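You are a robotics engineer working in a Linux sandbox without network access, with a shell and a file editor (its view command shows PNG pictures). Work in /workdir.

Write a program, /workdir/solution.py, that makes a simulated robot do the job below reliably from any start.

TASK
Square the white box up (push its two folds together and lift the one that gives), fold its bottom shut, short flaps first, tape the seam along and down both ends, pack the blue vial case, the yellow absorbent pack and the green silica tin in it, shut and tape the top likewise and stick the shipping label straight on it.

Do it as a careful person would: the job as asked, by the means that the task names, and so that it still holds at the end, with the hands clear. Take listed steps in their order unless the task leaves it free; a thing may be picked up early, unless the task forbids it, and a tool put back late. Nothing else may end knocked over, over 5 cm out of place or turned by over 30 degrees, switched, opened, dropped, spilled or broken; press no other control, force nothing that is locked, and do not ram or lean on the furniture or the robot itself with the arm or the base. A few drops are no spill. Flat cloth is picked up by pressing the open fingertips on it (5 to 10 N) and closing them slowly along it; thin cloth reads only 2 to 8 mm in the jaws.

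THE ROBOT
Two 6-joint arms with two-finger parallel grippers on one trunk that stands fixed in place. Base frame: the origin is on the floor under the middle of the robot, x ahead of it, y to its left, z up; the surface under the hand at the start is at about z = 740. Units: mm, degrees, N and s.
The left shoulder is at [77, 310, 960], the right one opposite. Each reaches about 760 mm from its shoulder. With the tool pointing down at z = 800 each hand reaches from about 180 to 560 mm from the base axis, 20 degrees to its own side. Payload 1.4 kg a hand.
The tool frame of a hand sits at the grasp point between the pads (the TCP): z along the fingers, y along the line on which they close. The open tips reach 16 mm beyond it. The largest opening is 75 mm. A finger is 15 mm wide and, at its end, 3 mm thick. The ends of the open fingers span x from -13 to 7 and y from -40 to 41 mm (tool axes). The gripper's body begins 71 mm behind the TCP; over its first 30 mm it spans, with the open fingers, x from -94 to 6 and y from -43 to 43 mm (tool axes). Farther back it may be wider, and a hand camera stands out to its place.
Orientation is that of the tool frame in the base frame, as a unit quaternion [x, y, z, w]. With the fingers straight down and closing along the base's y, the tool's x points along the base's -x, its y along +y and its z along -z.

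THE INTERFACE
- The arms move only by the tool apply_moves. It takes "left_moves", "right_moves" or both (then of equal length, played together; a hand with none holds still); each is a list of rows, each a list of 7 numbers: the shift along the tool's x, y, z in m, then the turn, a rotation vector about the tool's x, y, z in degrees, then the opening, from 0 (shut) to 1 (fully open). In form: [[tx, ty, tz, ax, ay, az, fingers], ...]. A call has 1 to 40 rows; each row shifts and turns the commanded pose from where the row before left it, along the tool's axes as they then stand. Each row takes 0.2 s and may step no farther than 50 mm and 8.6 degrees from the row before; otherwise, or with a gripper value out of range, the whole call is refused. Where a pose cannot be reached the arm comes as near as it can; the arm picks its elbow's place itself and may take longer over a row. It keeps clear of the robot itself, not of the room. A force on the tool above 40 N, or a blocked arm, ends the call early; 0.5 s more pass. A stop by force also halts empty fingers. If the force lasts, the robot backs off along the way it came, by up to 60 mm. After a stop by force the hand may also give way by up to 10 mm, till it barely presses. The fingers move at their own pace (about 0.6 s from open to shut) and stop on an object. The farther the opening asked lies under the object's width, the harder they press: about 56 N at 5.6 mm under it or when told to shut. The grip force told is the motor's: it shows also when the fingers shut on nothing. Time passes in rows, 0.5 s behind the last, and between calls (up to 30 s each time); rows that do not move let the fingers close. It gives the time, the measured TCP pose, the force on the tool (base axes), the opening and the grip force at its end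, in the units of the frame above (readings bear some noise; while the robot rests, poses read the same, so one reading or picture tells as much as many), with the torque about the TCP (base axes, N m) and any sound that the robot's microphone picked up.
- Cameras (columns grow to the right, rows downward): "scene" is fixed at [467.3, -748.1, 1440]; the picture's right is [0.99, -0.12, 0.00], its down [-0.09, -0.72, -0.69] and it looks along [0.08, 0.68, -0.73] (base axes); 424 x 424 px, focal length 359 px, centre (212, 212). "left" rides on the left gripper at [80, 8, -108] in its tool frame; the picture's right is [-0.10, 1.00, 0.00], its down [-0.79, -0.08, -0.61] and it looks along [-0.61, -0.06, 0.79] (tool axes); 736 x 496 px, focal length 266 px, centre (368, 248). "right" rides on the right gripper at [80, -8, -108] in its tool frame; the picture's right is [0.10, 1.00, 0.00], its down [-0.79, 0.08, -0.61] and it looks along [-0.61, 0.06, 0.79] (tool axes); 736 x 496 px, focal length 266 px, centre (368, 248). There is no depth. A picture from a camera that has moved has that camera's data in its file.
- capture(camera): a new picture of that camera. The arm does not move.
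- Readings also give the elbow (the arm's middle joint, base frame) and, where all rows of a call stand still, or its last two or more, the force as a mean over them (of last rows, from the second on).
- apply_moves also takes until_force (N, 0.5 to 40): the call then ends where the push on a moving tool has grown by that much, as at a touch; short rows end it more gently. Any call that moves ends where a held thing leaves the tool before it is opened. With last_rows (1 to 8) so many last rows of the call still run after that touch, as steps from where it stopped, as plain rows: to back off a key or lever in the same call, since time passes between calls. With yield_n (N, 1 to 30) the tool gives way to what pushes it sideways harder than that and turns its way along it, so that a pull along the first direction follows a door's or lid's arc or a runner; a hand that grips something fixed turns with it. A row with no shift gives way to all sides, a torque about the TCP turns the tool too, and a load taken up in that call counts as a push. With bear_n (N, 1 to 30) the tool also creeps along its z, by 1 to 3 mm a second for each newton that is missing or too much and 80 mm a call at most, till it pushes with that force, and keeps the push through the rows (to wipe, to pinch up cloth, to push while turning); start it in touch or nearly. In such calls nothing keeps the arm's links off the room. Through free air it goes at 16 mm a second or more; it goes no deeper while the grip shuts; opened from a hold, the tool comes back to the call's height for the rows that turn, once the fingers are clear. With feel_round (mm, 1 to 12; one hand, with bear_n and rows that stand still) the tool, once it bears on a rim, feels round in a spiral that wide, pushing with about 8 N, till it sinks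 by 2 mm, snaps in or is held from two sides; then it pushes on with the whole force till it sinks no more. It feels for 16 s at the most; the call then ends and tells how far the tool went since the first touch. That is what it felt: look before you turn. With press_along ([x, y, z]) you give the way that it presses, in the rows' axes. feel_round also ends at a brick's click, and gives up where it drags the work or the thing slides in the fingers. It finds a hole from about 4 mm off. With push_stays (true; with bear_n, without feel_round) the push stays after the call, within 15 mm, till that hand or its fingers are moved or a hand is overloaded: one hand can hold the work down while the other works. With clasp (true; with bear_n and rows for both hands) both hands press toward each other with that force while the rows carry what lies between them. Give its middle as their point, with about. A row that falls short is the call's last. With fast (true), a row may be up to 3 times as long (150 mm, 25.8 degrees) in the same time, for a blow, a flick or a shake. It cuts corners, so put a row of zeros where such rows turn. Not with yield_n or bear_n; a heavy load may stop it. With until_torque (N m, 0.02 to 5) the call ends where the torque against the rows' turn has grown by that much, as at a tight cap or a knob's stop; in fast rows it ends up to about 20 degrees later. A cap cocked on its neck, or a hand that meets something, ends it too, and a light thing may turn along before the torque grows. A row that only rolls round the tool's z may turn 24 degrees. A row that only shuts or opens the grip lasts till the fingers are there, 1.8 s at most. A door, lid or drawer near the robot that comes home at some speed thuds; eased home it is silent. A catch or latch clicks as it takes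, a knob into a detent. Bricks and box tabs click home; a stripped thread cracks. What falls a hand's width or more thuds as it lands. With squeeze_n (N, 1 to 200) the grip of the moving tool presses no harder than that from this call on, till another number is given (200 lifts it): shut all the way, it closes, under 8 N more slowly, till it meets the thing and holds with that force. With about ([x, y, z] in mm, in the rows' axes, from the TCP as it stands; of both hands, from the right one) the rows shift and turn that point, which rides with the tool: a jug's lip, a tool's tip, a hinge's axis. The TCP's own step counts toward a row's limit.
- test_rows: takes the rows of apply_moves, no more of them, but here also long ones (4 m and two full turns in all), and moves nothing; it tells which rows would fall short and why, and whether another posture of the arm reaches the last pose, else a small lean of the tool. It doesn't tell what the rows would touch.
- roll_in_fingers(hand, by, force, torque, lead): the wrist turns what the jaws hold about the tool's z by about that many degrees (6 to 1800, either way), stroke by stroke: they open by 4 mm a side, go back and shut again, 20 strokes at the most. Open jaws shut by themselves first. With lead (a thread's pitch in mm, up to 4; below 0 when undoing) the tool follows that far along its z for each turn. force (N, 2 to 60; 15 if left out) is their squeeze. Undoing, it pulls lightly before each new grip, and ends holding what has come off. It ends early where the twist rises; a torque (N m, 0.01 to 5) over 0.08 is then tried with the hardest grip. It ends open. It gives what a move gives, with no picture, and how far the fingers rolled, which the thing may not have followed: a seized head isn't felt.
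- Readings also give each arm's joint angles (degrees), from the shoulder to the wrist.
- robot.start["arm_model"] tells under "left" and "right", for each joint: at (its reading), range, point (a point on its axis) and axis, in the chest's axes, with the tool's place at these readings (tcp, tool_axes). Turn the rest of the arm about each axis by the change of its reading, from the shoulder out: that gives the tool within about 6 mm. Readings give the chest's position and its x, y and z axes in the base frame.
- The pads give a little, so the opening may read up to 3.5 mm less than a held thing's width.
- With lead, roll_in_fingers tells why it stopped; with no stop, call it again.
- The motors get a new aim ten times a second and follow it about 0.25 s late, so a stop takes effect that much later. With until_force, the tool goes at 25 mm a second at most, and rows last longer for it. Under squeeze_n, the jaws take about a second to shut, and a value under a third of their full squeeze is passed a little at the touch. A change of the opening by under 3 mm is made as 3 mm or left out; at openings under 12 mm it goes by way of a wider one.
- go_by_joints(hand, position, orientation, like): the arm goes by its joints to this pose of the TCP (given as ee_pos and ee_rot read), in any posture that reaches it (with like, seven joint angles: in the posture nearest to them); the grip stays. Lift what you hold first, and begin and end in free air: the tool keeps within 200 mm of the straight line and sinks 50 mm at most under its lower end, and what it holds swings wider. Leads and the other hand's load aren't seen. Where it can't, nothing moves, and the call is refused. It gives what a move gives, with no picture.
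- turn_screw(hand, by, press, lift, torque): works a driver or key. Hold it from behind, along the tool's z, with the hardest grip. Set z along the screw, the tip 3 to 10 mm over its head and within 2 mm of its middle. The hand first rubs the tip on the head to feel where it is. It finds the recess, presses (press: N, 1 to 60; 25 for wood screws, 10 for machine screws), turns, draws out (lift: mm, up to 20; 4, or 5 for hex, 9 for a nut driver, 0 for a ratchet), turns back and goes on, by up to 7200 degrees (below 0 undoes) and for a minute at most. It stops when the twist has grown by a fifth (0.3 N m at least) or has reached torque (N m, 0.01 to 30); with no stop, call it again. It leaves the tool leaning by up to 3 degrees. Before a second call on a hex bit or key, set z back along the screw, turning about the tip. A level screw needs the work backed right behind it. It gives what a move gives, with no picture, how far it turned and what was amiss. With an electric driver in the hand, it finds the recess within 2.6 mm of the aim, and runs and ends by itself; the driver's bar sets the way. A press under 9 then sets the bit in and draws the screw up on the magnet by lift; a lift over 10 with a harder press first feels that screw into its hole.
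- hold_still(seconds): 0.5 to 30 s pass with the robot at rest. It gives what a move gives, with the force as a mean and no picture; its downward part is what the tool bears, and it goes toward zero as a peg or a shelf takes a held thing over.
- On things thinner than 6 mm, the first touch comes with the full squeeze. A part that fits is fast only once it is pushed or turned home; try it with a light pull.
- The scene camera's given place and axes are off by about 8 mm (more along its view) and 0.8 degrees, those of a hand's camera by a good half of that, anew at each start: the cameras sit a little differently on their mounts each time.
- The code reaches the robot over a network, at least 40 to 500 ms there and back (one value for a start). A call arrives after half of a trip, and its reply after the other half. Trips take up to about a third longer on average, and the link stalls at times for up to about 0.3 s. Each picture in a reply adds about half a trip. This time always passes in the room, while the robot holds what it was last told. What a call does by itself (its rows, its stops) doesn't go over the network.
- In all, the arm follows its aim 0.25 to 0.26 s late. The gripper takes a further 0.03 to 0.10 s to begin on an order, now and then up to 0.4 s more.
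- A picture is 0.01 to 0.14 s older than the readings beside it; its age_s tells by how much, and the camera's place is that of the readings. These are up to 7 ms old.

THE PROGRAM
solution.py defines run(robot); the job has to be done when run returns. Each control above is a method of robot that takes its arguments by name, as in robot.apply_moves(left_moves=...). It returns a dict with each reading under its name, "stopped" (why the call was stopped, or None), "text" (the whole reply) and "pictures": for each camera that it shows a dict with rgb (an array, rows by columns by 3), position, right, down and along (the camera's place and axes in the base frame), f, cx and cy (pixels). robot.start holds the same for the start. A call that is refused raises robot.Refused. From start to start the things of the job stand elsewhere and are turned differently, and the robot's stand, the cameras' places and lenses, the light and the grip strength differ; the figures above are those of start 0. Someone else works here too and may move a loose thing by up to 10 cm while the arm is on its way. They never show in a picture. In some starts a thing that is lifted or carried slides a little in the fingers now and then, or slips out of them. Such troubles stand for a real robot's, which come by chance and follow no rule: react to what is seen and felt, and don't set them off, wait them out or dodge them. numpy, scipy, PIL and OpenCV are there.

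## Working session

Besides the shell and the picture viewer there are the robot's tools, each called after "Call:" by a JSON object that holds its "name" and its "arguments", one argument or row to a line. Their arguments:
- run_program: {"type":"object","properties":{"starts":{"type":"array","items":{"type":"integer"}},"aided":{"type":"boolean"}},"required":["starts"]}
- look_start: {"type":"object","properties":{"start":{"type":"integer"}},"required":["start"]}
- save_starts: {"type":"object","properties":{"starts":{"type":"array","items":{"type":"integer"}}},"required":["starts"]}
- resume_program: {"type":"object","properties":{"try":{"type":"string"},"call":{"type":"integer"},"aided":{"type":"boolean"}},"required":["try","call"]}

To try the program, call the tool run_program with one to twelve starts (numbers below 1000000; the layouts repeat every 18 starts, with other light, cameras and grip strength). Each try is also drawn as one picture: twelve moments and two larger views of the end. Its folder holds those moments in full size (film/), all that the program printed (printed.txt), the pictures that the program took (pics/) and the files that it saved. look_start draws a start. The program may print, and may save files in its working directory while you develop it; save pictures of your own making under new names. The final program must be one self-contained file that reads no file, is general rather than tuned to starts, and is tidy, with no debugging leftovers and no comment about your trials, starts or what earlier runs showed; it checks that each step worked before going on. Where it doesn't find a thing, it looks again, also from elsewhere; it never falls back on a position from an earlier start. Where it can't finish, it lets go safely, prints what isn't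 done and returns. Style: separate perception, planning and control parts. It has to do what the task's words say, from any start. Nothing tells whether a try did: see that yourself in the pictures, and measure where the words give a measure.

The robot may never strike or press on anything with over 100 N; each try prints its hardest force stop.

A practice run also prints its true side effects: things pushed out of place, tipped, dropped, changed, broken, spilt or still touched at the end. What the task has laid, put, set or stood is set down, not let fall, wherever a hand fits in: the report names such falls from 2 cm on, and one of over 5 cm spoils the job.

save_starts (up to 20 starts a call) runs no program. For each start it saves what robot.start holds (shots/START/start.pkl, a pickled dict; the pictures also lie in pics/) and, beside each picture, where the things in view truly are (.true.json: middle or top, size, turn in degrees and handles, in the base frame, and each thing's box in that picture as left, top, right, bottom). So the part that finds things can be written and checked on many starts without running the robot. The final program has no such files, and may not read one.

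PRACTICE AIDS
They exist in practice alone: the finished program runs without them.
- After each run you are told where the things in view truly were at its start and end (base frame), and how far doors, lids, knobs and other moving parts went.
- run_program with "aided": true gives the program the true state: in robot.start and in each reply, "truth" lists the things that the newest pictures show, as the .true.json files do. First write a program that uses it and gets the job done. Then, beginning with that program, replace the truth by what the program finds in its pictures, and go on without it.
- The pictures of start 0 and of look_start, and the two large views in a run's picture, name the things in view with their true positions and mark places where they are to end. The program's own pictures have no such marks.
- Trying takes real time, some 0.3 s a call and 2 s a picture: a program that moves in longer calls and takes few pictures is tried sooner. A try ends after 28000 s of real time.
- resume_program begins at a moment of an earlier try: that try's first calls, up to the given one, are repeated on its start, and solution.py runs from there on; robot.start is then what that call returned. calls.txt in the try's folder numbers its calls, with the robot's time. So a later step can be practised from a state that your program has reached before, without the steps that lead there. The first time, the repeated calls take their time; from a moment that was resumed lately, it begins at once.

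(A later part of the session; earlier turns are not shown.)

Call:
{"name": "run_program", "arguments": {
  "starts": [106,115,116,117,118,119,120,121,126,141]
}}

```text
start 106: the program ran to its end; ended at 1489 s after 805 calls; force stops 0; side effects: parcel gun is still touched; picture: runs/149_start106/film.png
truly, at the start (base frame, mm): white box middle [489.0, -75.0, 742.0], turned -107.0 degrees; blue vial case middle [437.0, 341.0, 759.0], turned -73.0 degrees; white box inside top [447.0, -62.0, 818.0], turned -107.0 degrees; yellow absorbent pack middle [385.0, 146.0, 755.0], turned 150.0 degrees; green silica tin middle [390.0, -367.0, 758.0], turned -58.0 degrees; shipping label middle [706.0, 212.0, 815.0], turned -106.0 degrees; white box back bottom flap middle [360.0, -193.0, 751.0], turned to 0.0 degrees (shut 90.0, open 0.0); white box right bottom flap middle [354.0, -227.0, 744.0], turned to -0.0 degrees (shut 90.0, open 0.0); white box front bottom flap middle [404.0, -49.0, 742.0], turned to 0.0 degrees (shut 90.0, open 0.0); white box back wall middle [445.0, -219.0, 751.0], turned to 178.0 degrees (shut 90.0, open 0.0); white box left bottom flap middle [419.0, -17.0, 748.0], turned to 0.0 degrees (shut 90.0, open 0.0); white box right wall middle [435.0, -252.0, 744.0], turned to 2.0 degrees (shut 90.0, open 0.0); white box left wall middle [500.0, -42.0, 748.0], turned to 2.0 degrees (shut 90.0, open 0.0); white box back top flap middle [530.0, -245.0, 751.0], turned to 0.0 degrees (shut 90.0, open 0.0); white box right top flap middle [516.0, -277.0, 744.0], turned to -0.0 degrees (shut 90.0, open 0.0); white box front top flap middle [574.0, -102.0, 742.0], turned to 0.0 degrees (shut 90.0, open 0.0)
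truly, at the end (base frame, mm): white box middle [548.0, -122.0, 792.0], turned -46.0 degrees; green silica tin middle [509.0, -144.0, 803.0], turned 77.0 degrees; shipping label middle [706.0, 212.0, 815.0], turned -106.0 degrees; red tape gun middle [512.0, -439.0, 788.0], turned 69.0 degrees; white box right wall middle [570.0, -256.0, 792.0], turned to 89.5 degrees (shut 90.0, open 0.0); white box right top flap middle [543.0, -229.0, 841.0], turned to 87.1 degrees (shut 90.0, open 0.0); white box back wall middle [437.0, -229.0, 792.0], turned to 90.5 degrees (shut 90.0, open 0.0); white box back top flap middle [458.0, -210.0, 869.0], turned to 46.7 degrees (shut 90.0, open 0.0); white box front top flap middle [528.0, -141.0, 869.0], turned to 46.4 degrees (shut 90.0, open 0.0); white box left top flap middle [442.0, -122.0, 841.0], turned to 87.0 degrees (shut 90.0, open 0.0); white box left wall middle [415.0, -94.0, 792.0], turned to 89.5 degrees (shut 90.0, open 0.0)
truly, parts that move: white box back bottom flap turns from 90 (shut) to 0 (open) degrees: 0 at the start, -1.5 to 90.3 on the way, 90 at the end; white box right bottom flap turns from 90 (shut) to 0 (open) degrees: -0 at the start, -0.9 to 134.3 on the way, 89.7 at the end; white box front bottom flap turns from 90 (shut) to 0 (open) degrees: 0 at the start, -1.5 to 90.3 on the way, 90 at the end; white box back wall turns from 90 (shut) to 0 (open) degrees: 178 at the start, 45 to 178 on the way, 90.5 at the end; white box left bottom flap turns from 90 (shut) to 0 (open) degrees: 0 at the start, -0.8 to 152.9 on the way, 89.7 at the end; white box right wall turns from 90 (shut) to 0 (open) degrees: 2 at the start, 2 to 135 on the way, 89.5 at the end; white box left wall turns from 90 (shut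) to 0 (open) degrees: 2 at the start, 2 to 135 on the way, 89.5 at the end; white box back top flap turns from 90 (shut) to 0 (open) degrees: 0 at the start, -1 to 90.3 on the way, 46.7 at the end
[292] A try failed, as the blue vial case has been moved.
[628] A try failed, as the tape gun has slid in the fingers.
[658] A try failed, as the tape is not to be seen in the gun.
[688] A try failed, as the tape is not to be seen in the gun.
[717] A try failed, as the tape gun has slid in the fingers.
[748] A try failed, as the tape is not to be seen in the gun.
[778] A try failed, as the tape is not to be seen in the gun.
[805] A try failed, as the tape gun has slid in the fingers.
[805] ERR Trouble('7 tries in a row failed') ['persist:2643']

start 115: the program ran to its end; ended at 1200 s after 645 calls; force stops 0; side effects: none; picture: runs/149_start115/film.png
truly, at the start (base frame, mm): white box middle [489.0, 38.0, 742.0], turned -109.0 degrees; blue vial case middle [489.0, 252.0, 759.0], turned 105.0 degrees; white box inside top [446.0, 53.0, 818.0], turned -109.0 degrees; yellow absorbent pack middle [377.0, 250.0, 755.0], turned -12.0 degrees; green silica tin middle [418.0, -256.0, 758.0], turned -96.0 degrees; shipping label middle [611.0, 263.0, 815.0], turned -80.0 degrees; white box back bottom flap middle [356.0, -75.0, 751.0], turned to 0.0 degrees (shut 90.0, open 0.0); white box right bottom flap middle [348.0, -109.0, 744.0], turned to -0.0 degrees (shut 90.0, open 0.0); white box back wall middle [440.0, -104.0, 751.0], turned to 178.0 degrees (shut 90.0, open 0.0); white box right wall middle [428.0, -137.0, 744.0], turned to 2.0 degrees (shut 90.0, open 0.0); white box left bottom flap middle [420.0, 99.0, 748.0], turned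 to 0.0 degrees (shut 90.0, open 0.0); white box front bottom flap middle [405.0, 67.0, 742.0], turned to 0.0 degrees (shut 90.0, open 0.0); white box back top flap middle [524.0, -133.0, 751.0], turned to 0.0 degrees (shut 90.0, open 0.0); white box right top flap middle [509.0, -165.0, 744.0], turned to -0.0 degrees (shut 90.0, open 0.0); white box left wall middle [500.0, 71.0, 748.0], turned to 2.0 degrees (shut 90.0, open 0.0); label feeder middle [636.0, 268.0, 777.0], turned -80.0 degrees
truly, at the end (base frame, mm): white box middle [493.0, 73.0, 792.0], turned -55.0 degrees; blue vial case middle [471.0, 50.0, 766.0], turned 131.0 degrees; white box inside top [430.0, 28.0, 748.0], turned -55.0 degrees; yellow absorbent pack middle [408.0, 1.0, 762.0], turned -53.0 degrees; shipping label middle [611.0, 263.0, 815.0], turned -80.0 degrees; white box back top flap middle [370.0, -19.0, 881.0], turned to 0.9 degrees (shut 90.0, open 0.0); white box front top flap middle [493.0, 72.0, 881.0], turned to 0.8 degrees (shut 90.0, open 0.0); white box right top flap middle [495.0, -62.0, 877.0], turned to 3.7 degrees (shut 90.0, open 0.0); white box left top flap middle [366.0, 119.0, 877.0], turned to -1.4 degrees (shut 90.0, open 0.0); white box back wall middle [370.0, -19.0, 792.0], turned to 91.3 degrees (shut 90.0, open 0.0); white box right wall middle [496.0, -64.0, 792.0], turned to 88.7 degrees (shut 90.0, open 0.0); white box left wall middle [366.0, 118.0, 792.0], turned to 88.7 degrees (shut 90.0, open 0.0); white box back bottom flap middle [401.0, 3.0, 742.0], turned to 90.1 degrees (shut 90.0, open 0.0); white box front bottom flap middle [462.0, 50.0, 742.0], turned to 90.1 degrees (shut 90.0, open 0.0); white box right bottom flap middle [473.0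, -34.0, 746.0], turned to 89.8 degrees (shut 90.0, open 0.0); white box left bottom flap middle [389.0, 87.0, 746.0], turned to 89.8 degrees (shut 90.0, open 0.0)
truly, parts that move: white box back bottom flap turns from 90 (shut) to 0 (open) degrees: 0 at the start, -0.9 to 90.3 on the way, 90.1 at the end; white box right bottom flap turns from 90 (shut) to 0 (open) degrees: -0 at the start, -0.5 to 133.5 on the way, 89.8 at the end; white box back wall turns from 90 (shut) to 0 (open) degrees: 178 at the start, 45.9 to 178 on the way, 91.3 at the end; white box right wall turns from 90 (shut) to 0 (open) degrees: 2 at the start, 2 to 134.1 on the way, 88.7 at the end; white box left bottom flap turns from 90 (shut) to 0 (open) degrees: 0 at the start, -0.8 to 153.1 on the way, 89.8 at the end; white box front bottom flap turns from 90 (shut) to 0 (open) degrees: 0 at the start, -1 to 90.3 on the way, 90.1 at the end; white box back top flap turns from 90 (shut) to 0 (open) degrees: 0 at the start, 0 to 5.5 on the way, 0.9 at the end; white box right top flap turns from 90 (shut) to 0 (open) degrees: -0 at the start, -0.6 to 14.1 on the way, 3.7 at the end
[423] A try failed, as a move was stopped: stopped in row 6 (right hand): the held thing left the tool; the commanded pose is now the measured one.
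[460] A try failed, as the green silica tin is not to be seen in the box.
[497] A try failed, as the green silica tin is not to be seen in the box.
[534] A try failed, as the green silica tin is not to be seen in the box.
[571] A try failed, as the green silica tin is not to be seen in the box.
[608] A try failed, as the green silica tin is not to be seen in the box.
[645] A try failed, as the green silica tin is not to be seen in the box.
[645] ERR Trouble('7 tries in a row failed') ['persist:2643']

start 116: the program ran to its end; ended at 1430 s after 723 calls; force stops 0; side effects: none; picture: runs/149_start116/film.png
truly, at the start (base frame, mm): white box middle [464.0, -11.0, 742.0], turned -112.0 degrees; blue vial case middle [363.0, 235.0, 759.0], turned -110.0 degrees; yellow absorbent pack middle [465.0, 427.0, 755.0], turned -24.0 degrees; green silica tin middle [313.0, -289.0, 758.0], turned -86.0 degrees; shipping label middle [485.0, 254.0, 815.0], turned -72.0 degrees; white box back bottom flap middle [325.0, -117.0, 751.0], turned to 0.0 degrees (shut 90.0, open 0.0); white box right bottom flap middle [316.0, -152.0, 744.0], turned to -0.0 degrees (shut 90.0, open 0.0); white box back wall middle [408.0, -150.0, 751.0], turned to 178.0 degrees (shut 90.0, open 0.0); white box right wall middle [395.0, -183.0, 744.0], turned to 2.0 degrees (shut 90.0, open 0.0); white box front bottom flap middle [381.0, 22.0, 742.0], turned to 0.0 degrees (shut 90.0, open 0.0); white box left bottom flap middle [398.0, 53.0, 748.0], turned to 0.0 degrees (shut 90.0, open 0.0); white box back top flap middle [490.0, -183.0, 751.0], turned to 0.0 degrees (shut 90.0, open 0.0); white box left wall middle [477.0, 21.0, 748.0], turned to 2.0 degrees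 (shut 90.0, open 0.0); white box right top flap middle [474.0, -215.0, 744.0], turned to -0.0 degrees (shut 90.0, open 0.0); white box front top flap middle [546.0, -44.0, 742.0], turned to 0.0 degrees (shut 90.0, open 0.0); white box left top flap middle [555.0, -10.0, 748.0], turned to 0.0 degrees (shut 90.0, open 0.0)
truly, at the end (base frame, mm): white box middle [553.0, -130.0, 792.0], turned -46.0 degrees; shipping label middle [479.0, -208.0, 845.0], turned -137.0 degrees; white box back top flap middle [471.0, -211.0, 843.0], turned to 90.3 degrees (shut 90.0, open 0.0); white box left top flap middle [448.0, -130.0, 839.0], turned to 90.0 degrees (shut 90.0, open 0.0); white box back wall middle [443.0, -238.0, 792.0], turned to 90.8 degrees (shut 90.0, open 0.0); white box left wall middle [421.0, -103.0, 792.0], turned to 89.2 degrees (shut 90.0, open 0.0); white box front top flap middle [526.0, -157.0, 843.0], turned to 90.3 degrees (shut 90.0, open 0.0); white box right top flap middle [549.0, -238.0, 839.0], turned to 90.0 degrees (shut 90.0, open 0.0); label feeder middle [510.0, 263.0, 777.0], turned -72.0 degrees; white box back bottom flap middle [471.0, -211.0, 742.0], turned to 90.0 degrees (shut 90.0, open 0.0); white box right wall middle [575.0, -265.0, 792.0], turned to 89.2 degrees (shut 90.0, open 0.0); red tape gun middle [556.0, -412.0, 769.0], turned -6.0 degrees
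truly, parts that move: white box back bottom flap turns from 90 (shut) to 0 (open) degrees: 0 at the start, -1.5 to 90.3 on the way, 90 at the end; white box right bottom flap turns from 90 (shut) to 0 (open) degrees: -0 at the start, -0.6 to 135.6 on the way, 89.7 at the end; white box back wall turns from 90 (shut) to 0 (open) degrees: 178 at the start, 46.9 to 178 on the way, 90.8 at the end; white box right wall turns from 90 (shut) to 0 (open) degrees: 2 at the start, 2 to 133.1 on the way, 89.2 at the end; white box front bottom flap turns from 90 (shut) to 0 (open) degrees: 0 at the start, -1.5 to 90.3 on the way, 90 at the end; white box left bottom flap turns from 90 (shut) to 0 (open) degrees: 0 at the start, -0.3 to 152.3 on the way, 89.7 at the end; white box back top flap turns from 90 (shut) to 0 (open) degrees: 0 at the start, 0 to 90.3 on the way, 90.3 at the end; white box left wall turns from 90 (shut) to 0 (open) degrees: 2 at the start, 2 to 133.1 on the way, 89.2 at the end
[329] A try failed, as a move was stopped: stopped in row 4 (left hand): the held thing left the tool; the commanded pose is now the measured one.
[420]  FAIL shifting (393,118,123) feeder/3@shift5=8
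[420]  FAIL shifting (393,118,123) feeder/3@shift5=8
[420]  FAIL shifting (393,118,123) feeder/3@shift5=8
[420]  FAIL shifting (393,118,123) feeder/3@shift5=8
[420]  FAIL shifting (393,118,123) feeder/3@shift5=8
[420]  FAIL shifting (393,118,123) feeder/0@shift5=8
[420]  FAIL shifting (393,118,123) feeder/0@shift5=8
[597] A try failed, as the tape has not taken hold on the end wall.
[602] A try failed, as the robot refused a move: row 1 steps farther than a row can; nothing moved.
[723] END cpu 281

start 117: the program ran to its end; ended at 1434 s after 724 calls; force stops 0; side effects: none; picture: runs/149_start117/film.png
truly, at the start (base frame, mm): white box middle [469.0, -30.0, 742.0], turned -100.0 degrees; blue vial case middle [522.0, 163.0, 759.0], turned -77.0 degrees; white box inside top [425.0, -23.0, 818.0], turned -100.0 degrees; yellow absorbent pack middle [420.0, 164.0, 755.0], turned -8.0 degrees; green silica tin middle [500.0, -321.0, 758.0], turned -121.0 degrees; shipping label middle [586.0, 293.0, 815.0], turned -76.0 degrees; white box back bottom flap middle [356.0, -163.0, 751.0], turned to 0.0 degrees (shut 90.0, open 0.0); white box right bottom flap middle [354.0, -198.0, 744.0], turned to -0.0 degrees (shut 90.0, open 0.0); white box front bottom flap middle [382.0, -15.0, 742.0], turned to 0.0 degrees (shut 90.0, open 0.0); white box back wall middle [444.0, -178.0, 751.0], turned to 178.0 degrees (shut 90.0, open 0.0); white box left bottom flap middle [392.0, 19.0, 748.0], turned to 0.0 degrees (shut 90.0, open 0.0); white box right wall middle [438.0, -213.0, 744.0], turned to 2.0 degrees (shut 90.0, open 0.0); white box left wall middle [475.0, 4.0, 748.0], turned to 2.0 degrees (shut 90.0, open 0.0); white box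 back top flap middle [531.0, -193.0, 751.0], turned to 0.0 degrees (shut 90.0, open 0.0); white box front top flap middle [557.0, -46.0, 742.0], turned to 0.0 degrees (shut 90.0, open 0.0); white box left top flap middle [559.0, -10.0, 748.0], turned to 0.0 degrees (shut 90.0, open 0.0)
truly, at the end (base frame, mm): white box middle [537.0, -110.0, 792.0], turned -44.0 degrees; shipping label middle [466.0, -192.0, 845.0], turned -132.0 degrees; white box back top flap middle [460.0, -196.0, 843.0], turned to 90.3 degrees (shut 90.0, open 0.0); white box left top flap middle [433.0, -116.0, 839.0], turned to 90.0 degrees (shut 90.0, open 0.0); white box back wall middle [434.0, -224.0, 792.0], turned to 91.5 degrees (shut 90.0, open 0.0); white box left wall middle [405.0, -90.0, 792.0], turned to 88.5 degrees (shut 90.0, open 0.0); white box front top flap middle [511.0, -138.0, 843.0], turned to 90.3 degrees (shut 90.0, open 0.0); white box right top flap middle [538.0, -219.0, 839.0], turned to 90.0 degrees (shut 90.0, open 0.0); white box back bottom flap middle [460.0, -196.0, 742.0], turned to 90.0 degrees (shut 90.0, open 0.0); white box right wall middle [567.0, -244.0, 792.0], turned to 88.5 degrees (shut 90.0, open 0.0); label feeder middle [611.0, 299.0, 777.0], turned -76.0 degrees; red tape gun middle [556.0, -491.0, 769.0], turned 10.0 degrees
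truly, parts that move: white box back bottom flap turns from 90 (shut) to 0 (open) degrees: 0 at the start, -1.5 to 90.3 on the way, 90 at the end; white box right bottom flap turns from 90 (shut) to 0 (open) degrees: -0 at the start, -0.1 to 134.7 on the way, 89.7 at the end; white box front bottom flap turns from 90 (shut) to 0 (open) degrees: 0 at the start, -1.5 to 90.3 on the way, 90 at the end; white box back wall turns from 90 (shut) to 0 (open) degrees: 178 at the start, 46.3 to 178 on the way, 91.5 at the end; white box left bottom flap turns from 90 (shut) to 0 (open) degrees: 0 at the start, -0.8 to 153.9 on the way, 89.7 at the end; white box right wall turns from 90 (shut) to 0 (open) degrees: 2 at the start, 2 to 133.7 on the way, 88.5 at the end; white box left wall turns from 90 (shut) to 0 (open) degrees: 2 at the start, 2 to 133.7 on the way, 88.5 at the end; white box back top flap turns from 90 (shut) to 0 (open) degrees: 0 at the start, 0 to 90.3 on the way, 90.3 at the end
[424] A try failed, as a move was stopped: stopped in row 5 (left hand): the held thing left the tool; the commanded pose is now the measured one.
[724] END cpu 179

start 118: the program ran to its end; ended at 1616 s after 682 calls; force stops 0; side effects: none; picture: runs/149_start118/film.png
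truly, at the start (base frame, mm): blue vial case middle [511.0, 359.0, 759.0], turned 153.0 degrees; white box inside top [504.0, 69.0, 818.0], turned -111.0 degrees; yellow absorbent pack middle [439.0, 251.0, 755.0], turned 165.0 degrees; green silica tin middle [420.0, -279.0, 758.0], turned -77.0 degrees; shipping label middle [726.0, 295.0, 815.0], turned -93.0 degrees; white box back bottom flap middle [410.0, -56.0, 751.0], turned to 0.0 degrees (shut 90.0, open 0.0); white box right bottom flap middle [401.0, -90.0, 744.0], turned to -0.0 degrees (shut 90.0, open 0.0); white box back wall middle [493.0, -87.0, 751.0], turned to 178.0 degrees (shut 90.0, open 0.0); white box right wall middle [481.0, -120.0, 744.0], turned to 2.0 degrees (shut 90.0, open 0.0); white box front bottom flap middle [462.0, 84.0, 742.0], turned to 0.0 degrees (shut 90.0, open 0.0); white box left bottom flap middle [478.0, 116.0, 748.0], turned to 0.0 degrees (shut 90.0, open 0.0); white box right top flap middle [560.0, -150.0, 744.0], turned to -0.0 degrees (shut 90.0, open 0.0); white box back top flap middle [576.0, -119.0, 751.0], turned to 0.0 degrees (shut 90.0, open 0.0); white box left wall middle [558.0, 86.0, 748.0], turned to 2.0 degrees (shut 90.0, open 0.0); white box front top flap middle [629.0, 22.0, 742.0], turned to 0.0 degrees (shut 90.0, open 0.0); white box left top flap middle [638.0, 56.0, 748.0], turned to 0.0 degrees (shut 90.0, open 0.0)
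truly, at the end (base frame, mm): white box middle [554.0, -141.0, 792.0], turned -47.0 degrees; shipping label middle [475.0, -217.0, 845.0], turned -137.0 degrees; white box back top flap middle [471.0, -222.0, 843.0], turned to 90.3 degrees (shut 90.0, open 0.0); white box left top flap middle [448.0, -141.0, 839.0], turned to 90.0 degrees (shut 90.0, open 0.0); white box back wall middle [444.0, -249.0, 792.0], turned to 90.9 degrees (shut 90.0, open 0.0); white box left wall middle [422.0, -114.0, 792.0], turned to 89.1 degrees (shut 90.0, open 0.0); white box front top flap middle [526.0, -168.0, 843.0], turned to 90.3 degrees (shut 90.0, open 0.0); white box right top flap middle [549.0, -249.0, 839.0], turned to 90.0 degrees (shut 90.0, open 0.0); white box back bottom flap middle [471.0, -222.0, 742.0], turned to 90.0 degrees (shut 90.0, open 0.0); white box right wall middle [575.0, -276.0, 792.0], turned to 89.1 degrees (shut 90.0, open 0.0)
truly, parts that move: white box back bottom flap turns from 90 (shut) to 0 (open) degrees: 0 at the start, -1.4 to 90.3 on the way, 90 at the end; white box right bottom flap turns from 90 (shut) to 0 (open) degrees: -0 at the start, -0.3 to 134 on the way, 89.7 at the end; white box back wall turns from 90 (shut) to 0 (open) degrees: 178 at the start, 45 to 178 on the way, 90.9 at the end; white box right wall turns from 90 (shut) to 0 (open) degrees: 2 at the start, 2 to 135 on the way, 89.1 at the end; white box front bottom flap turns from 90 (shut) to 0 (open) degrees: 0 at the start, -0.1 to 90.3 on the way, 90 at the end; white box left bottom flap turns from 90 (shut) to 0 (open) degrees: 0 at the start, 0 to 150.6 on the way, 89.7 at the end; white box right top flap turns from 90 (shut) to 0 (open) degrees: -0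 at the start, -0.4 to 133 on the way, 90 at the end; white box back top flap turns from 90 (shut) to 0 (open) degrees: 0 at the start, -0.9 to 90.3 on the way, 90.3 at the end
[682] END cpu 164

start 119: the program ran to its end; ended at 1629 s after 730 calls; force stops 0; side effects: none; picture: runs/149_start119/film.png
truly, at the start (base frame, mm): blue vial case middle [495.0, 439.0, 759.0], turned -166.0 degrees; white box inside top [478.0, 149.0, 818.0], turned -80.0 degrees; yellow absorbent pack middle [380.0, 366.0, 755.0], turned -58.0 degrees; green silica tin middle [520.0, -168.0, 758.0], turned -86.0 degrees; shipping label middle [627.0, 423.0, 815.0], turned -80.0 degrees; white box back bottom flap middle [462.0, -6.0, 751.0], turned to 0.0 degrees (shut 90.0, open 0.0); white box left bottom flap middle [432.0, 176.0, 748.0], turned to 0.0 degrees (shut 90.0, open 0.0); white box front bottom flap middle [435.0, 141.0, 742.0], turned to 0.0 degrees (shut 90.0, open 0.0); white box right bottom flap middle [472.0, -40.0, 744.0], turned to -0.0 degrees (shut 90.0, open 0.0); white box left wall middle [516.0, 192.0, 748.0], turned to 2.0 degrees (shut 90.0, open 0.0); white box back wall middle [549.0, 10.0, 751.0], turned to 178.0 degrees (shut 90.0, open 0.0); white box left top flap middle [599.0, 207.0, 748.0], turned to 0.0 degrees (shut 90.0, open 0.0); white box front top flap middle [610.0, 173.0, 742.0], turned to 0.0 degrees (shut 90.0, open 0.0); white box back top flap middle [637.0, 26.0, 751.0], turned to 0.0 degrees (shut 90.0, open 0.0); label feeder middle [652.0, 427.0, 777.0], turned -80.0 degrees
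truly, at the end (base frame, mm): white box middle [545.0, -9.0, 792.0], turned -65.0 degrees; shipping label middle [447.0, -58.0, 845.0], turned -154.0 degrees; white box back top flap middle [442.0, -61.0, 843.0], turned to 90.2 degrees (shut 90.0, open 0.0); white box back wall middle [407.0, -77.0, 792.0], turned to 91.3 degrees (shut 90.0, open 0.0); white box left top flap middle [446.0, 24.0, 839.0], turned to 89.9 degrees (shut 90.0, open 0.0); white box right top flap middle [507.0, -110.0, 839.0], turned to 89.9 degrees (shut 90.0, open 0.0); white box left wall middle [429.0, 58.0, 792.0], turned to 88.7 degrees (shut 90.0, open 0.0); white box right wall middle [523.0, -145.0, 792.0], turned to 88.7 degrees (shut 90.0, open 0.0); white box front top flap middle [510.0, -25.0, 843.0], turned to 90.2 degrees (shut 90.0, open 0.0); white box back bottom flap middle [442.0, -61.0, 742.0], turned to 90.0 degrees (shut 90.0, open 0.0); red tape gun middle [563.0, -301.0, 769.0], turned 21.0 degrees
truly, parts that move: white box back bottom flap turns from 90 (shut) to 0 (open) degrees: 0 at the start, -1.4 to 90.3 on the way, 90 at the end; white box left bottom flap turns from 90 (shut) to 0 (open) degrees: 0 at the start, -0.6 to 152.2 on the way, 89.7 at the end; white box front bottom flap turns from 90 (shut) to 0 (open) degrees: 0 at the start, 0 to 90.3 on the way, 90 at the end; white box right bottom flap turns from 90 (shut) to 0 (open) degrees: -0 at the start, -0.9 to 131.5 on the way, 89.7 at the end; white box left wall turns from 90 (shut) to 0 (open) degrees: 2 at the start, 2 to 134.7 on the way, 88.7 at the end; white box back wall turns from 90 (shut) to 0 (open) degrees: 178 at the start, 45.3 to 178 on the way, 91.3 at the end; white box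 left top flap turns from 90 (shut) to 0 (open) degrees: 0 at the start, -0.7 to 152 on the way, 89.9 at the end; white box front top flap turns from 90 (shut) to 0 (open) degrees: 0 at the start, -1.6 to 90.3 on the way, 90.2 at the end
[252] A try failed, as the tape has not taken hold on the end wall.
[428] A try failed, as the yellow absorbent pack has been moved.
[730] END cpu 191

start 120: the program ran to its end; ended at 1262 s after 645 calls; force stops 0; side effects: none; picture: runs/149_start120/film.png
truly, at the start (base frame, mm): white box middle [445.0, -75.0, 742.0], turned -90.0 degrees; blue vial case middle [428.0, 196.0, 759.0], turned 84.0 degrees; white box inside top [400.0, -75.0, 818.0], turned -90.0 degrees; yellow absorbent pack middle [333.0, 262.0, 755.0], turned -173.0 degrees; green silica tin middle [350.0, -415.0, 758.0], turned -90.0 degrees; shipping label middle [565.0, 190.0, 815.0], turned -90.0 degrees; white box front bottom flap middle [356.0, -75.0, 742.0], turned to 0.0 degrees (shut 90.0, open 0.0); white box left bottom flap middle [360.0, -40.0, 748.0], turned to 0.0 degrees (shut 90.0, open 0.0); white box back bottom flap middle [356.0, -225.0, 751.0], turned to 0.0 degrees (shut 90.0, open 0.0); white box right bottom flap middle [360.0, -260.0, 744.0], turned to -0.0 degrees (shut 90.0, open 0.0); white box left wall middle [445.0, -40.0, 748.0], turned to 2.0 degrees (shut 90.0, open 0.0); white box back wall middle [445.0, -225.0, 751.0], turned to 178.0 degrees (shut 90.0, open 0.0); white box right wall middle [445.0, -260.0, 744.0], turned to 2.0 degrees (shut 90.0, open 0.0); white box front top flap middle [534.0, -75.0, 742.0], turned to 0.0 degrees (shut 90.0, open 0.0); white box left top flap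 middle [530.0, -40.0, 748.0], turned to 0.0 degrees (shut 90.0, open 0.0); white box back top flap middle [534.0, -225.0, 751.0], turned to 0.0 degrees (shut 90.0, open 0.0)
truly, at the end (base frame, mm): white box middle [570.0, -121.0, 792.0], turned -45.0 degrees; shipping label middle [498.0, -192.0, 845.0], turned -135.0 degrees; white box back top flap middle [490.0, -204.0, 843.0], turned to 90.2 degrees (shut 90.0, open 0.0); white box left top flap middle [465.0, -124.0, 839.0], turned to 89.9 degrees (shut 90.0, open 0.0); white box back wall middle [463.0, -231.0, 792.0], turned to 90.7 degrees (shut 90.0, open 0.0); white box left wall middle [437.0, -97.0, 792.0], turned to 89.3 degrees (shut 90.0, open 0.0); white box front top flap middle [543.0, -148.0, 843.0], turned to 90.3 degrees (shut 90.0, open 0.0); white box right top flap middle [569.0, -228.0, 839.0], turned to 89.9 degrees (shut 90.0, open 0.0); white box back bottom flap middle [490.0, -204.0, 742.0], turned to 90.0 degrees (shut 90.0, open 0.0); label feeder middle [591.0, 190.0, 777.0], turned -90.0 degrees; white box right wall middle [596.0, -255.0, 792.0], turned to 89.3 degrees (shut 90.0, open 0.0); red tape gun middle [476.0, -497.0, 769.0], turned 10.0 degrees
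truly, parts that move: white box front bottom flap turns from 90 (shut) to 0 (open) degrees: 0 at the start, -1.5 to 90.3 on the way, 90 at the end; white box left bottom flap turns from 90 (shut) to 0 (open) degrees: 0 at the start, -1.1 to 154.1 on the way, 89.7 at the end; white box back bottom flap turns from 90 (shut) to 0 (open) degrees: 0 at the start, -1.4 to 90.3 on the way, 90 at the end; white box right bottom flap turns from 90 (shut) to 0 (open) degrees: -0 at the start, -1.4 to 133.1 on the way, 89.7 at the end; white box left wall turns from 90 (shut) to 0 (open) degrees: 2 at the start, 2 to 133.4 on the way, 89.3 at the end; white box back wall turns from 90 (shut) to 0 (open) degrees: 178 at the start, 46.6 to 178 on the way, 90.7 at the end; white box right wall turns from 90 (shut) to 0 (open) degrees: 2 at the start, 2 to 133.4 on the way, 89.3 at the end; white box front top flap turns from 90 (shut) to 0 (open) degrees: 0 at the start, -1.3 to 90.3 on the way, 90.3 at the end
[645] END cpu 160

start 121: the program ran to its end; ended at 1361 s after 643 calls; force stops 0; side effects: none; picture: runs/149_start121/film.png
truly, at the start (base frame, mm): blue vial case middle [506.0, 449.0, 759.0], turned 71.0 degrees; white box inside top [402.0, 160.0, 818.0], turned -92.0 degrees; yellow absorbent pack middle [381.0, 355.0, 755.0], turned 88.0 degrees; green silica tin middle [397.0, -228.0, 758.0], turned -85.0 degrees; shipping label middle [638.0, 315.0, 815.0], turned -94.0 degrees; white box back bottom flap middle [351.0, 12.0, 751.0], turned to 0.0 degrees (shut 90.0, open 0.0); white box right bottom flap middle [354.0, -23.0, 744.0], turned to -0.0 degrees (shut 90.0, open 0.0); white box back wall middle [440.0, 8.0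, 751.0], turned to 178.0 degrees (shut 90.0, open 0.0); white box left bottom flap middle [363.0, 197.0, 748.0], turned to 0.0 degrees (shut 90.0, open 0.0); white box right wall middle [439.0, -27.0, 744.0], turned to 2.0 degrees (shut 90.0, open 0.0); white box front bottom flap middle [358.0, 162.0, 742.0], turned to 0.0 degrees (shut 90.0, open 0.0); white box left wall middle [448.0, 193.0, 748.0], turned to 2.0 degrees (shut 90.0, open 0.0); white box right top flap middle [524.0, -30.0, 744.0], turned to -0.0 degrees (shut 90.0, open 0.0); white box back top flap middle [529.0, 5.0, 751.0], turned to 0.0 degrees (shut 90.0, open 0.0); white box left top flap middle [533.0, 190.0, 748.0], turned to 0.0 degrees (shut 90.0, open 0.0); white box front top flap middle [535.0, 154.0, 742.0], turned to 0.0 degrees (shut 90.0, open 0.0)
truly, at the end (base frame, mm): white box middle [547.0, -8.0, 792.0], turned -63.0 degrees; shipping label middle [450.0, -57.0, 845.0], turned -153.0 degrees; white box back top flap middle [445.0, -62.0, 843.0], turned to 90.3 degrees (shut 90.0, open 0.0); white box back wall middle [411.0, -79.0, 792.0], turned to 90.9 degrees (shut 90.0, open 0.0); white box left top flap middle [446.0, 22.0, 839.0], turned to 89.9 degrees (shut 90.0, open 0.0); white box right top flap middle [511.0, -109.0, 839.0], turned to 89.9 degrees (shut 90.0, open 0.0); white box left wall middle [428.0, 56.0, 792.0], turned to 89.1 degrees (shut 90.0, open 0.0); white box right wall middle [529.0, -143.0, 792.0], turned to 89.1 degrees (shut 90.0, open 0.0); white box front top flap middle [513.0, -25.0, 843.0], turned to 90.2 degrees (shut 90.0, open 0.0); white box back bottom flap middle [445.0, -62.0, 742.0], turned to 90.0 degrees (shut 90.0, open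 0.0); red tape gun middle [576.0, -276.0, 769.0], turned 27.0 degrees; label feeder middle [663.0, 313.0, 777.0], turned -94.0 degrees
truly, parts that move: white box back bottom flap turns from 90 (shut) to 0 (open) degrees: 0 at the start, -1.4 to 90.3 on the way, 90 at the end; white box right bottom flap turns from 90 (shut) to 0 (open) degrees: -0 at the start, -1.8 to 134.5 on the way, 89.7 at the end; white box back wall turns from 90 (shut) to 0 (open) degrees: 178 at the start, 47.1 to 178 on the way, 90.9 at the end; white box left bottom flap turns from 90 (shut) to 0 (open) degrees: 0 at the start, -0.3 to 153.6 on the way, 89.7 at the end; white box right wall turns from 90 (shut) to 0 (open) degrees: 2 at the start, 2 to 90.2 on the way, 89.1 at the end; white box front bottom flap turns from 90 (shut) to 0 (open) degrees: 0 at the start, -1.4 to 90.3 on the way, 90 at the end; white box left wall turns from 90 (shut) to 0 (open) degrees: 2 at the start, 2 to 132.9 on the way, 89.1 at the end; white box right top flap turns from 90 (shut) to 0 (open) degrees: -0 at the start, -1 to 137.1 on the way, 89.9 at the end
[643] END cpu 186

start 126: the program ran to its end; ended at 1647 s after 805 calls; force stops 0; side effects: none; picture: runs/149_start126/film.png
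truly, at the start (base frame, mm): white box middle [494.0, -88.0, 742.0], turned -62.0 degrees; blue vial case middle [515.0, 113.0, 759.0], turned 126.0 degrees; white box inside top [455.0, -109.0, 818.0], turned -62.0 degrees; yellow absorbent pack middle [463.0, 281.0, 755.0], turned 157.0 degrees; green silica tin middle [442.0, -369.0, 758.0], turned -77.0 degrees; shipping label middle [638.0, 187.0, 815.0], turned -85.0 degrees; white box left bottom flap middle [402.0, -97.0, 748.0], turned to 0.0 degrees (shut 90.0, open 0.0); white box front bottom flap middle [416.0, -130.0, 742.0], turned to 0.0 degrees (shut 90.0, open 0.0); white box left wall middle [477.0, -57.0, 748.0], turned to 2.0 degrees (shut 90.0, open 0.0); white box back bottom flap middle [487.0, -262.0, 751.0], turned to 0.0 degrees (shut 90.0, open 0.0); white box back wall middle [565.0, -220.0, 751.0], turned to 178.0 degrees (shut 90.0, open 0.0); white box left top flap middle [552.0, -17.0, 748.0], turned to 0.0 degrees (shut 90.0, open 0.0); white box front top flap middle [572.0, -46.0, 742.0], turned to 0.0 degrees (shut 90.0, open 0.0); white box back top flap middle [643.0, -178.0, 751.0], turned to 0.0 degrees (shut 90.0, open 0.0)
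truly, at the end (base frame, mm): white box middle [565.0, -102.0, 792.0], turned -46.0 degrees; shipping label middle [492.0, -178.0, 845.0], turned -134.0 degrees; white box back top flap middle [484.0, -185.0, 843.0], turned to 90.3 degrees (shut 90.0, open 0.0); white box left top flap middle [459.0, -104.0, 839.0], turned to 90.0 degrees (shut 90.0, open 0.0); white box back wall middle [456.0, -211.0, 792.0], turned to 91.0 degrees (shut 90.0, open 0.0); white box left wall middle [432.0, -77.0, 792.0], turned to 89.0 degrees (shut 90.0, open 0.0); white box front top flap middle [537.0, -129.0, 843.0], turned to 90.2 degrees (shut 90.0, open 0.0); white box right top flap middle [561.0, -210.0, 839.0], turned to 90.0 degrees (shut 90.0, open 0.0); white box back bottom flap middle [484.0, -185.0, 742.0], turned to 90.0 degrees (shut 90.0, open 0.0); white box right wall middle [588.0, -237.0, 792.0], turned to 89.0 degrees (shut 90.0, open 0.0); label feeder middle [664.0, 189.0, 777.0], turned -85.0 degrees
truly, parts that move: white box left bottom flap turns from 90 (shut) to 0 (open) degrees: 0 at the start, -0.4 to 149.9 on the way, 89.7 at the end; white box front bottom flap turns from 90 (shut) to 0 (open) degrees: 0 at the start, 0 to 90.3 on the way, 90 at the end; white box left wall turns from 90 (shut) to 0 (open) degrees: 2 at the start, 2 to 132.9 on the way, 89 at the end; white box back bottom flap turns from 90 (shut) to 0 (open) degrees: 0 at the start, -1.4 to 90.3 on the way, 90 at the end; white box back wall turns from 90 (shut) to 0 (open) degrees: 178 at the start, 47.1 to 178 on the way, 91 at the end; white box left top flap turns from 90 (shut) to 0 (open) degrees: 0 at the start, -1.4 to 150.7 on the way, 90 at the end; white box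 front top flap turns from 90 (shut) to 0 (open) degrees: 0 at the start, -6.9 to 90.3 on the way, 90.2 at the end; white box back top flap turns from 90 (shut) to 0 (open) degrees: 0 at the start, 0 to 90.3 on the way, 90.3 at the end
[227] A try failed, as a move was stopped: stopped in row 6 (right hand): the held thing left the tool; the commanded pose is now the measured one.
[496] A try failed, as a move was stopped: stopped in row 1 (right hand): the held thing left the tool; the commanded pose is now the measured one.
[530] A try failed, as a move was stopped: stopped in row 1 (right hand): the held thing left the tool; the commanded pose is now the measured one.
[714]  FAIL returning_gun (480,-40,120) marg1@ready0=8
[805] END cpu 189

start 141: the program ran to its end; ended at 1427 s after 685 calls; force stops 0; side effects: none; picture: runs/149_start141/film.png
truly, at the start (base frame, mm): white box middle [445.0, 125.0, 742.0], turned -90.0 degrees; blue vial case middle [632.0, 219.0, 759.0], turned 148.0 degrees; white box inside top [400.0, 125.0, 818.0], turned -90.0 degrees; yellow absorbent pack middle [339.0, 291.0, 755.0], turned -93.0 degrees; green silica tin middle [350.0, -215.0, 758.0], turned -90.0 degrees; shipping label middle [565.0, 390.0, 815.0], turned -90.0 degrees; white box back bottom flap middle [356.0, -25.0, 751.0], turned to 0.0 degrees (shut 90.0, open 0.0); white box left bottom flap middle [360.0, 160.0, 748.0], turned to 0.0 degrees (shut 90.0, open 0.0); white box right bottom flap middle [360.0, -60.0, 744.0], turned to -0.0 degrees (shut 90.0, open 0.0); white box front bottom flap middle [356.0, 125.0, 742.0], turned to 0.0 degrees (shut 90.0, open 0.0); white box left wall middle [445.0, 160.0, 748.0],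 turned to 2.0 degrees (shut 90.0, open 0.0); white box back wall middle [445.0, -25.0, 751.0], turned to 178.0 degrees (shut 90.0, open 0.0); white box right wall middle [445.0, -60.0, 744.0], turned to 2.0 degrees (shut 90.0, open 0.0); white box left top flap middle [530.0, 160.0, 748.0], turned to 0.0 degrees (shut 90.0, open 0.0); white box back top flap middle [534.0, -25.0, 751.0], turned to 0.0 degrees (shut 90.0, open 0.0); white box front top flap middle [534.0, 125.0, 742.0], turned to 0.0 degrees (shut 90.0, open 0.0)
truly, at the end (base frame, mm): white box middle [559.0, -60.0, 792.0], turned -34.0 degrees; shipping label middle [501.0, -147.0, 845.0], turned -123.0 degrees; white box back top flap middle [496.0, -157.0, 843.0], turned to 90.3 degrees (shut 90.0, open 0.0); white box left top flap middle [456.0, -82.0, 839.0], turned to 90.0 degrees (shut 90.0, open 0.0); white box back wall middle [474.0, -188.0, 792.0], turned to 91.0 degrees (shut 90.0, open 0.0); white box left wall middle [424.0, -61.0, 792.0], turned to 89.0 degrees (shut 90.0, open 0.0); white box front top flap middle [538.0, -92.0, 843.0], turned to 90.2 degrees (shut 90.0, open 0.0); red tape gun middle [479.0, -298.0, 769.0], turned 10.0 degrees; white box right top flap middle [577.0, -166.0, 839.0], turned to 90.0 degrees (shut 90.0, open 0.0); white box right wall middle [609.0, -188.0, 792.0], turned to 89.0 degrees (shut 90.0, open 0.0); label feeder middle [591.0, 390.0, 777.0], turned -90.0 degrees
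truly, parts that move: white box back bottom flap turns from 90 (shut) to 0 (open) degrees: 0 at the start, -1.5 to 90.3 on the way, 90 at the end; white box left bottom flap turns from 90 (shut) to 0 (open) degrees: 0 at the start, -0.2 to 152.1 on the way, 89.7 at the end; white box right bottom flap turns from 90 (shut) to 0 (open) degrees: -0 at the start, -0 to 135.5 on the way, 89.7 at the end; white box front bottom flap turns from 90 (shut) to 0 (open) degrees: 0 at the start, -1.5 to 90.3 on the way, 90 at the end; white box left wall turns from 90 (shut) to 0 (open) degrees: 2 at the start, 2 to 132.9 on the way, 89 at the end; white box back wall turns from 90 (shut) to 0 (open) degrees: 178 at the start, 47.1 to 178 on the way, 91 at the end; white box right wall turns from 90 (shut) to 0 (open) degrees: 2 at the start, 2 to 89.6 on the way, 89 at the end; white box left top flap turns from 90 (shut) to 0 (open) degrees: 0 at the start, -0.5 to 151.4 on the way, 90 at the end
[328]  FAIL packing (421,-106,102) body1@lower8=13
[379]  FAIL packing (393,49,125) 
[685] END cpu 189
```

```bash
cd /workdir; cp -r src src_149; grep -n "" runs/149_start106/log.txt | sed -n '/== 10 call/,$p' | cut -c1-170 | head -90; grep -n "slide_in_jaws\|fit_across" runs/149_start106/log.txt | head
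```

```text
158:== 10 call 565 t=1044
159:   shut and tape the top
160: taping ->(496,-178,138) w3.6 3s  xtures/0@down24=4
161: shifting  w1.2 1s  
162:  [571] box (415,-16,102) tip0 lean0 [90,90,-2,-2] T  1s
163:  [578] box (500,-165,135) tip0 lean0 [90,90,-2,-2] T  1s
164: taping  w3.6 0s  xtures/0@down24=4
165: bending  w0.9 1s  
166:  [584] box (499,-166,135) tip0 lean0 [90,90,-2,-2] T  1s
167: bending  w1.6 1s  
168:  [594] box (501,-166,135) tip0 lean0 [90,90,35,-2] T  2s
169: folding_long  w0.8 0s  
170:  [604] box (499,-171,134) tip0 lean0 [90,90,35,33] T  1s
171:  [611] box (499,-171,134) tip0 lean0 [90,90,45,45] T  1s
172: taping  w3.6 1s  xtures/0@down24=4
173: taking_gun  w0.0 0s  
174:  [617] pe gun (513,-419,63) T  0s
175:  [621] pe gun (514,-420,63) T  0s
176:  [625] slide_in_jaws 2.6729615555550312
177: taping  w3.6 2s  xtures/0@down24=4
178:  [628] slide_in_jaws 8.515765910455915
179:A try failed, as the tape gun has slid in the fingers.
180:== r628 call 628 t=1166
181:  [640] box (500,-170,134) tip0 lean0 [90,90,45,45] T  1s
182: taping  w3.6 2s  xtures/0@down24=4
183: taking_gun  w0.0 0s  
184:  [646] pe gun (519,-414,62) T  0s
185:  [650] pe gun (519,-413,62) T  0s
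186:  [654] slide_in_jaws 2.90485771039647
187: taping  w3.6 2s  xtures/0@down24=4
188:  [656] slide_in_jaws 2.292765712211363
189:  [658] box (500,-172,134) tip0 lean0 [90,90,45,45] T  1s
190:  [658] fit_across None
191:A try failed, as the tape is not to be seen in the gun.
192:== r658 call 658 t=1220
193:  [670] box (499,-170,134) tip0 lean0 [90,90,45,45] T  1s
194: taping  w3.6 1s  xtures/0@down24=4
195: taking_gun  w0.0 0s  
196:  [676] pe gun (519,-409,63) T  0s
197:  [680] pe gun (519,-410,63) T  0s
198:  [684] slide_in_jaws 3.001038140664011
199: taping  w3.6 1s  xtures/0@down24=4
200:  [686] slide_in_jaws 2.9597855337329184
201:  [688] box (501,-172,134) tip0 lean0 [90,90,45,45] T  1s
202:  [688] fit_across None
203:A try failed, as the tape is not to be seen in the gun.
204:== r688 call 688 t=1275
205:  [700] box (499,-170,134) tip0 lean0 [90,90,45,45] T  0s
206: taping  w3.6 1s  xtures/0@down24=4
207: taking_gun  w0.0 0s  
208:  [706] pe gun (518,-406,64) T  0s
209:  [710] pe gun (519,-406,63) T  0s
210:  [714] slide_in_jaws 1.5633817568955002
211: taping  w3.6 1s  xtures/0@down24=4
212:  [717] slide_in_jaws 9.018444492661729
213:A try failed, as the tape gun has slid in the fingers.
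214:== r717 call 717 t=1330
215:  [729] box (499,-170,134) tip0 lean0 [90,90,45,45] T  1s
216: taping  w3.6 1s  xtures/0@down24=4
217: taking_gun  w0.0 0s  
218:  [735] pe gun (524,-401,67) T  0s
219:  [739] pe gun (524,-401,67) T  0s
220:  [743] slide_in_jaws 2.4931064758823673
221: taping  w3.6 1s  xtures/0@down24=4
222:  [746] slide_in_jaws 7.742174806755387
223:  [748] box (500,-171,134) tip0 lean0 [90,90,45,45] T  1s
224:  [748] fit_across None
225:A try failed, as the tape is not to be seen in the gun.
226:== r748 call 748 t=1385
227:  [760] box (499,-170,134) tip0 lean0 [90,90,45,45] T  1s
228: taping  w3.6 1s  xtures/0@down24=4
229: taking_gun  w0.0 0s  
230:  [766] pe gun (527,-397,68) T  0s
231:  [770] pe gun (529,-396,68) T  0s
232:  [774] slide_in_jaws 3.910707036386224
233: taping  w3.6 2s  xtures/0@down24=4
234:  [776] slide_in_jaws 2.664015007032352
235:  [778] box (501,-172,134) tip0 lean0 [90,90,45,45] T  1s
236:  [778] fit_across None
237:A try failed, as the tape is not to be seen in the gun.
238:== r778 call 778 t=1441
239:  [791] box (499,-171,134) tip0 lean0 [90,90,45,45] T  1s
240: taping  w3.6 1s  xtures/0@down24=4
241: taking_gun  w1.1 0s  
242:  [797] pe gun (526,-398,69) T  0s
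243:  [801] pe gun (525,-397,69) T  0s
244:  [805] slide_in_jaws 36.964375134040814
245:A try failed, as the tape gun has slid in the fingers.
246:ERR Trouble('7 tries in a row failed') ['persist:2643']
247:== err call 805 t=1489
61:  [248] slide_in_jaws 2.1995083555579216
63:  [250] slide_in_jaws 1.531115912775227
65:  [252] fit_across -1
176:  [625] slide_in_jaws 2.6729615555550312
178:  [628] slide_in_jaws 8.515765910455915
186:  [654] slide_in_jaws 2.90485771039647
188:  [656] slide_in_jaws 2.292765712211363
190:  [658] fit_across None
198:  [684] slide_in_jaws 3.001038140664011
200:  [686] slide_in_jaws 2.9597855337329184
```

```bash
cd /workdir; grep -n "" runs/149_start115/log.txt | sed -n '/== 8 call/,$p' | cut -c1-170 | head -50; awk '$1>=410 && $1<=440' runs/149_start115/moves.txt | cut -c1-220
```

```text
116:== 8 call 409 t=879
117:   pack the green silica tin
118: packing  w1.2 0s  
119:  [415] ca tin (355,-460,-57) T  0s
120:  [419] ca tin (355,-460,-57) T  0s
121:  [422] heard None stopped stopped in row 6 (right hand): the held thing left the tool; the commanded pose is now the measured one
122:A try failed, as a move was stopped: stopped in row 6 (right hand): the held thing left the tool; the commanded pose is now the measured one.
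123:== r423 call 423 t=900
124:  [433] box (429,37,128) tip0 lean0 [0,0,0,0] T  1s
125:  [436] ca tin NOT FOUND, guess  T  0s
126:  [440] ca tin NOT FOUND, guess  T  0s
127:  [444] ca tin NOT FOUND, guess  T  1s
128:  [448] ca tin NOT FOUND, guess  T  1s
129:  [452] ca tin NOT FOUND, guess  T  1s
130: peering  w0.1 0s  
131:  [458] box (429,37,128) tip0 lean0 [0,0,0,0] T  0s
132:A try failed, as the green silica tin is not to be seen in the box.
133:== r460 call 460 t=947
134:  [470] box (430,39,128) tip0 lean0 [0,0,0,0] T  1s
135:  [473] ca tin NOT FOUND, guess  T  0s
136:  [477] ca tin NOT FOUND, guess  T  0s
137:  [481] ca tin NOT FOUND, guess  T  1s
138:  [485] ca tin NOT FOUND, guess  T  1s
139:  [489] ca tin NOT FOUND, guess  T  1s
140: peering  w0.1 0s  
141:  [495] box (429,37,128) tip0 lean0 [0,0,0,0] T  1s
142:A try failed, as the green silica tin is not to be seen in the box.
143:== r497 call 497 t=997
144:  [507] box (429,37,128) tip0 lean0 [0,0,0,0] T  1s
145:  [510] ca tin NOT FOUND, guess  T  0s
146:  [514] ca tin NOT FOUND, guess  T  0s
147:  [518] ca tin NOT FOUND, guess  T  1s
148:  [522] ca tin NOT FOUND, guess  T  1s
149:  [526] ca tin NOT FOUND, guess  T  1s
150: peering  w0.1 0s  
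151:  [532] box (429,37,128) tip0 lean0 [0,0,0,0] T  1s
152:A try failed, as the green silica tin is not to be seen in the box.
153:== r534 call 534 t=1048
154:  [544] box (430,39,128) tip0 lean0 [0,0,0,0] T  1s
155:  [547] ca tin NOT FOUND, guess  T  0s
156:  [551] ca tin NOT FOUND, guess  T  0s
157:  [555] ca tin NOT FOUND, guess  T  1s
158:  [559] ca tin NOT FOUND, guess  T  1s
159:  [563] ca tin NOT FOUND, guess  T  1s
160: peering  w0.1 0s  
161:  [569] box (430,37,127) tip0 lean0 [0,0,0,0] T  1s
162:A try failed, as the green silica tin is not to be seen in the box.
163:== r571 call 571 t=1098
164:  [581] box (429,37,128) tip0 lean0 [0,0,0,0] T  1s
165:  [584] ca tin NOT FOUND, guess  T  0s
410 prepare 18r | r at [347 -459 824] off [0.3 2. 1.3] 0d ask [0 0 0] push [0 -1 -3] F [-2 2 0] w 74.9 | l at [319 222 984] off [-0.9 -0.7 -0.8] 1d ask [0 0 0] push [0 1 1] F [2 -1 2] w 74.9
416 prepare 1r | r at [349 -460 824] off [-0.8 1.2 -0.1] 0d ask [0 0 0] push [0 0 0] F [-2 2 1] w 74.9 | l at [319 222 984] off [-1. -0.9 -0.8] 1d ask [0 0 0] push [0 1 2] F [1 0 0] w 74.9
417 pick_up 4r | r at [352 -460 794] off [-0.7 -0.5 0.7] 0d ask [0 0 0] push [0 0 -2] F [-1 1 1] w 74.9
420 pick_up 6r | r at [357 -460 749] off [-0.8 -0.2 0.8] 0d ask [0 0 0] push [0 0 -2] F [-1 1 2] w 74.9
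421 pick_up 2r | r at [357 -460 749] off [-1. -0.6 -0. ] 0d ask [0 0 0] push [0 0 0] F [0 0 0] w 46.8
423 pick_up 6r | r at [357 -460 809] off [-1. -0.3 0.4] 0d ask [0 0 0] push [0 0 0] F [0 0 0] w 13.7
426 withdraw 2r | l at [318 221 982] off [0. 0. 0.] 0d ask [0 0 0] push [0 0 0] F [-1 -1 0] w 74.9
427 withdraw 10r | l at [276 243 1047] off [0.8 0.4 -0.6] 0d ask [0 0 0] push [-1 1 2] F [0 -1 -1] w 74.9
428 withdraw 2r | r at [356 -460 809] off [0. 0. 0.] 0d ask [0 0 0] push [0 0 0] F [-1 0 0] w 13.9
429 withdraw 11r | r at [348 -460 889] off [0.7 -0.4 -0.8] 0d ask [0 0 0] push [0 0 1] F [-1 1 -2] w 13.9
430 let_go 8r | l at [319 222 984] off [-1.6 -1. 0.7] 1d ask [0 0 0] push [2 -1 -3] F [1 0 1] w 74.9 | r at [319 -222 984] off [-0.5 -1.7 0. ] 1d ask [0 0 0] push [1 1 -2] F [1 -1 2] w 74.4
437 lookouts 1r | l at [319 222 984] off [-1.6 -1. 0.7] 1d ask [0 0 0] push [2 -1 -3] F [-1 1 1] w 74.9 | r at [319 -222 984] off [-1. -1.5 -0.5] 1d ask [0 0 0] push [1 0 -1] F [1 1 1] w 74.4
```

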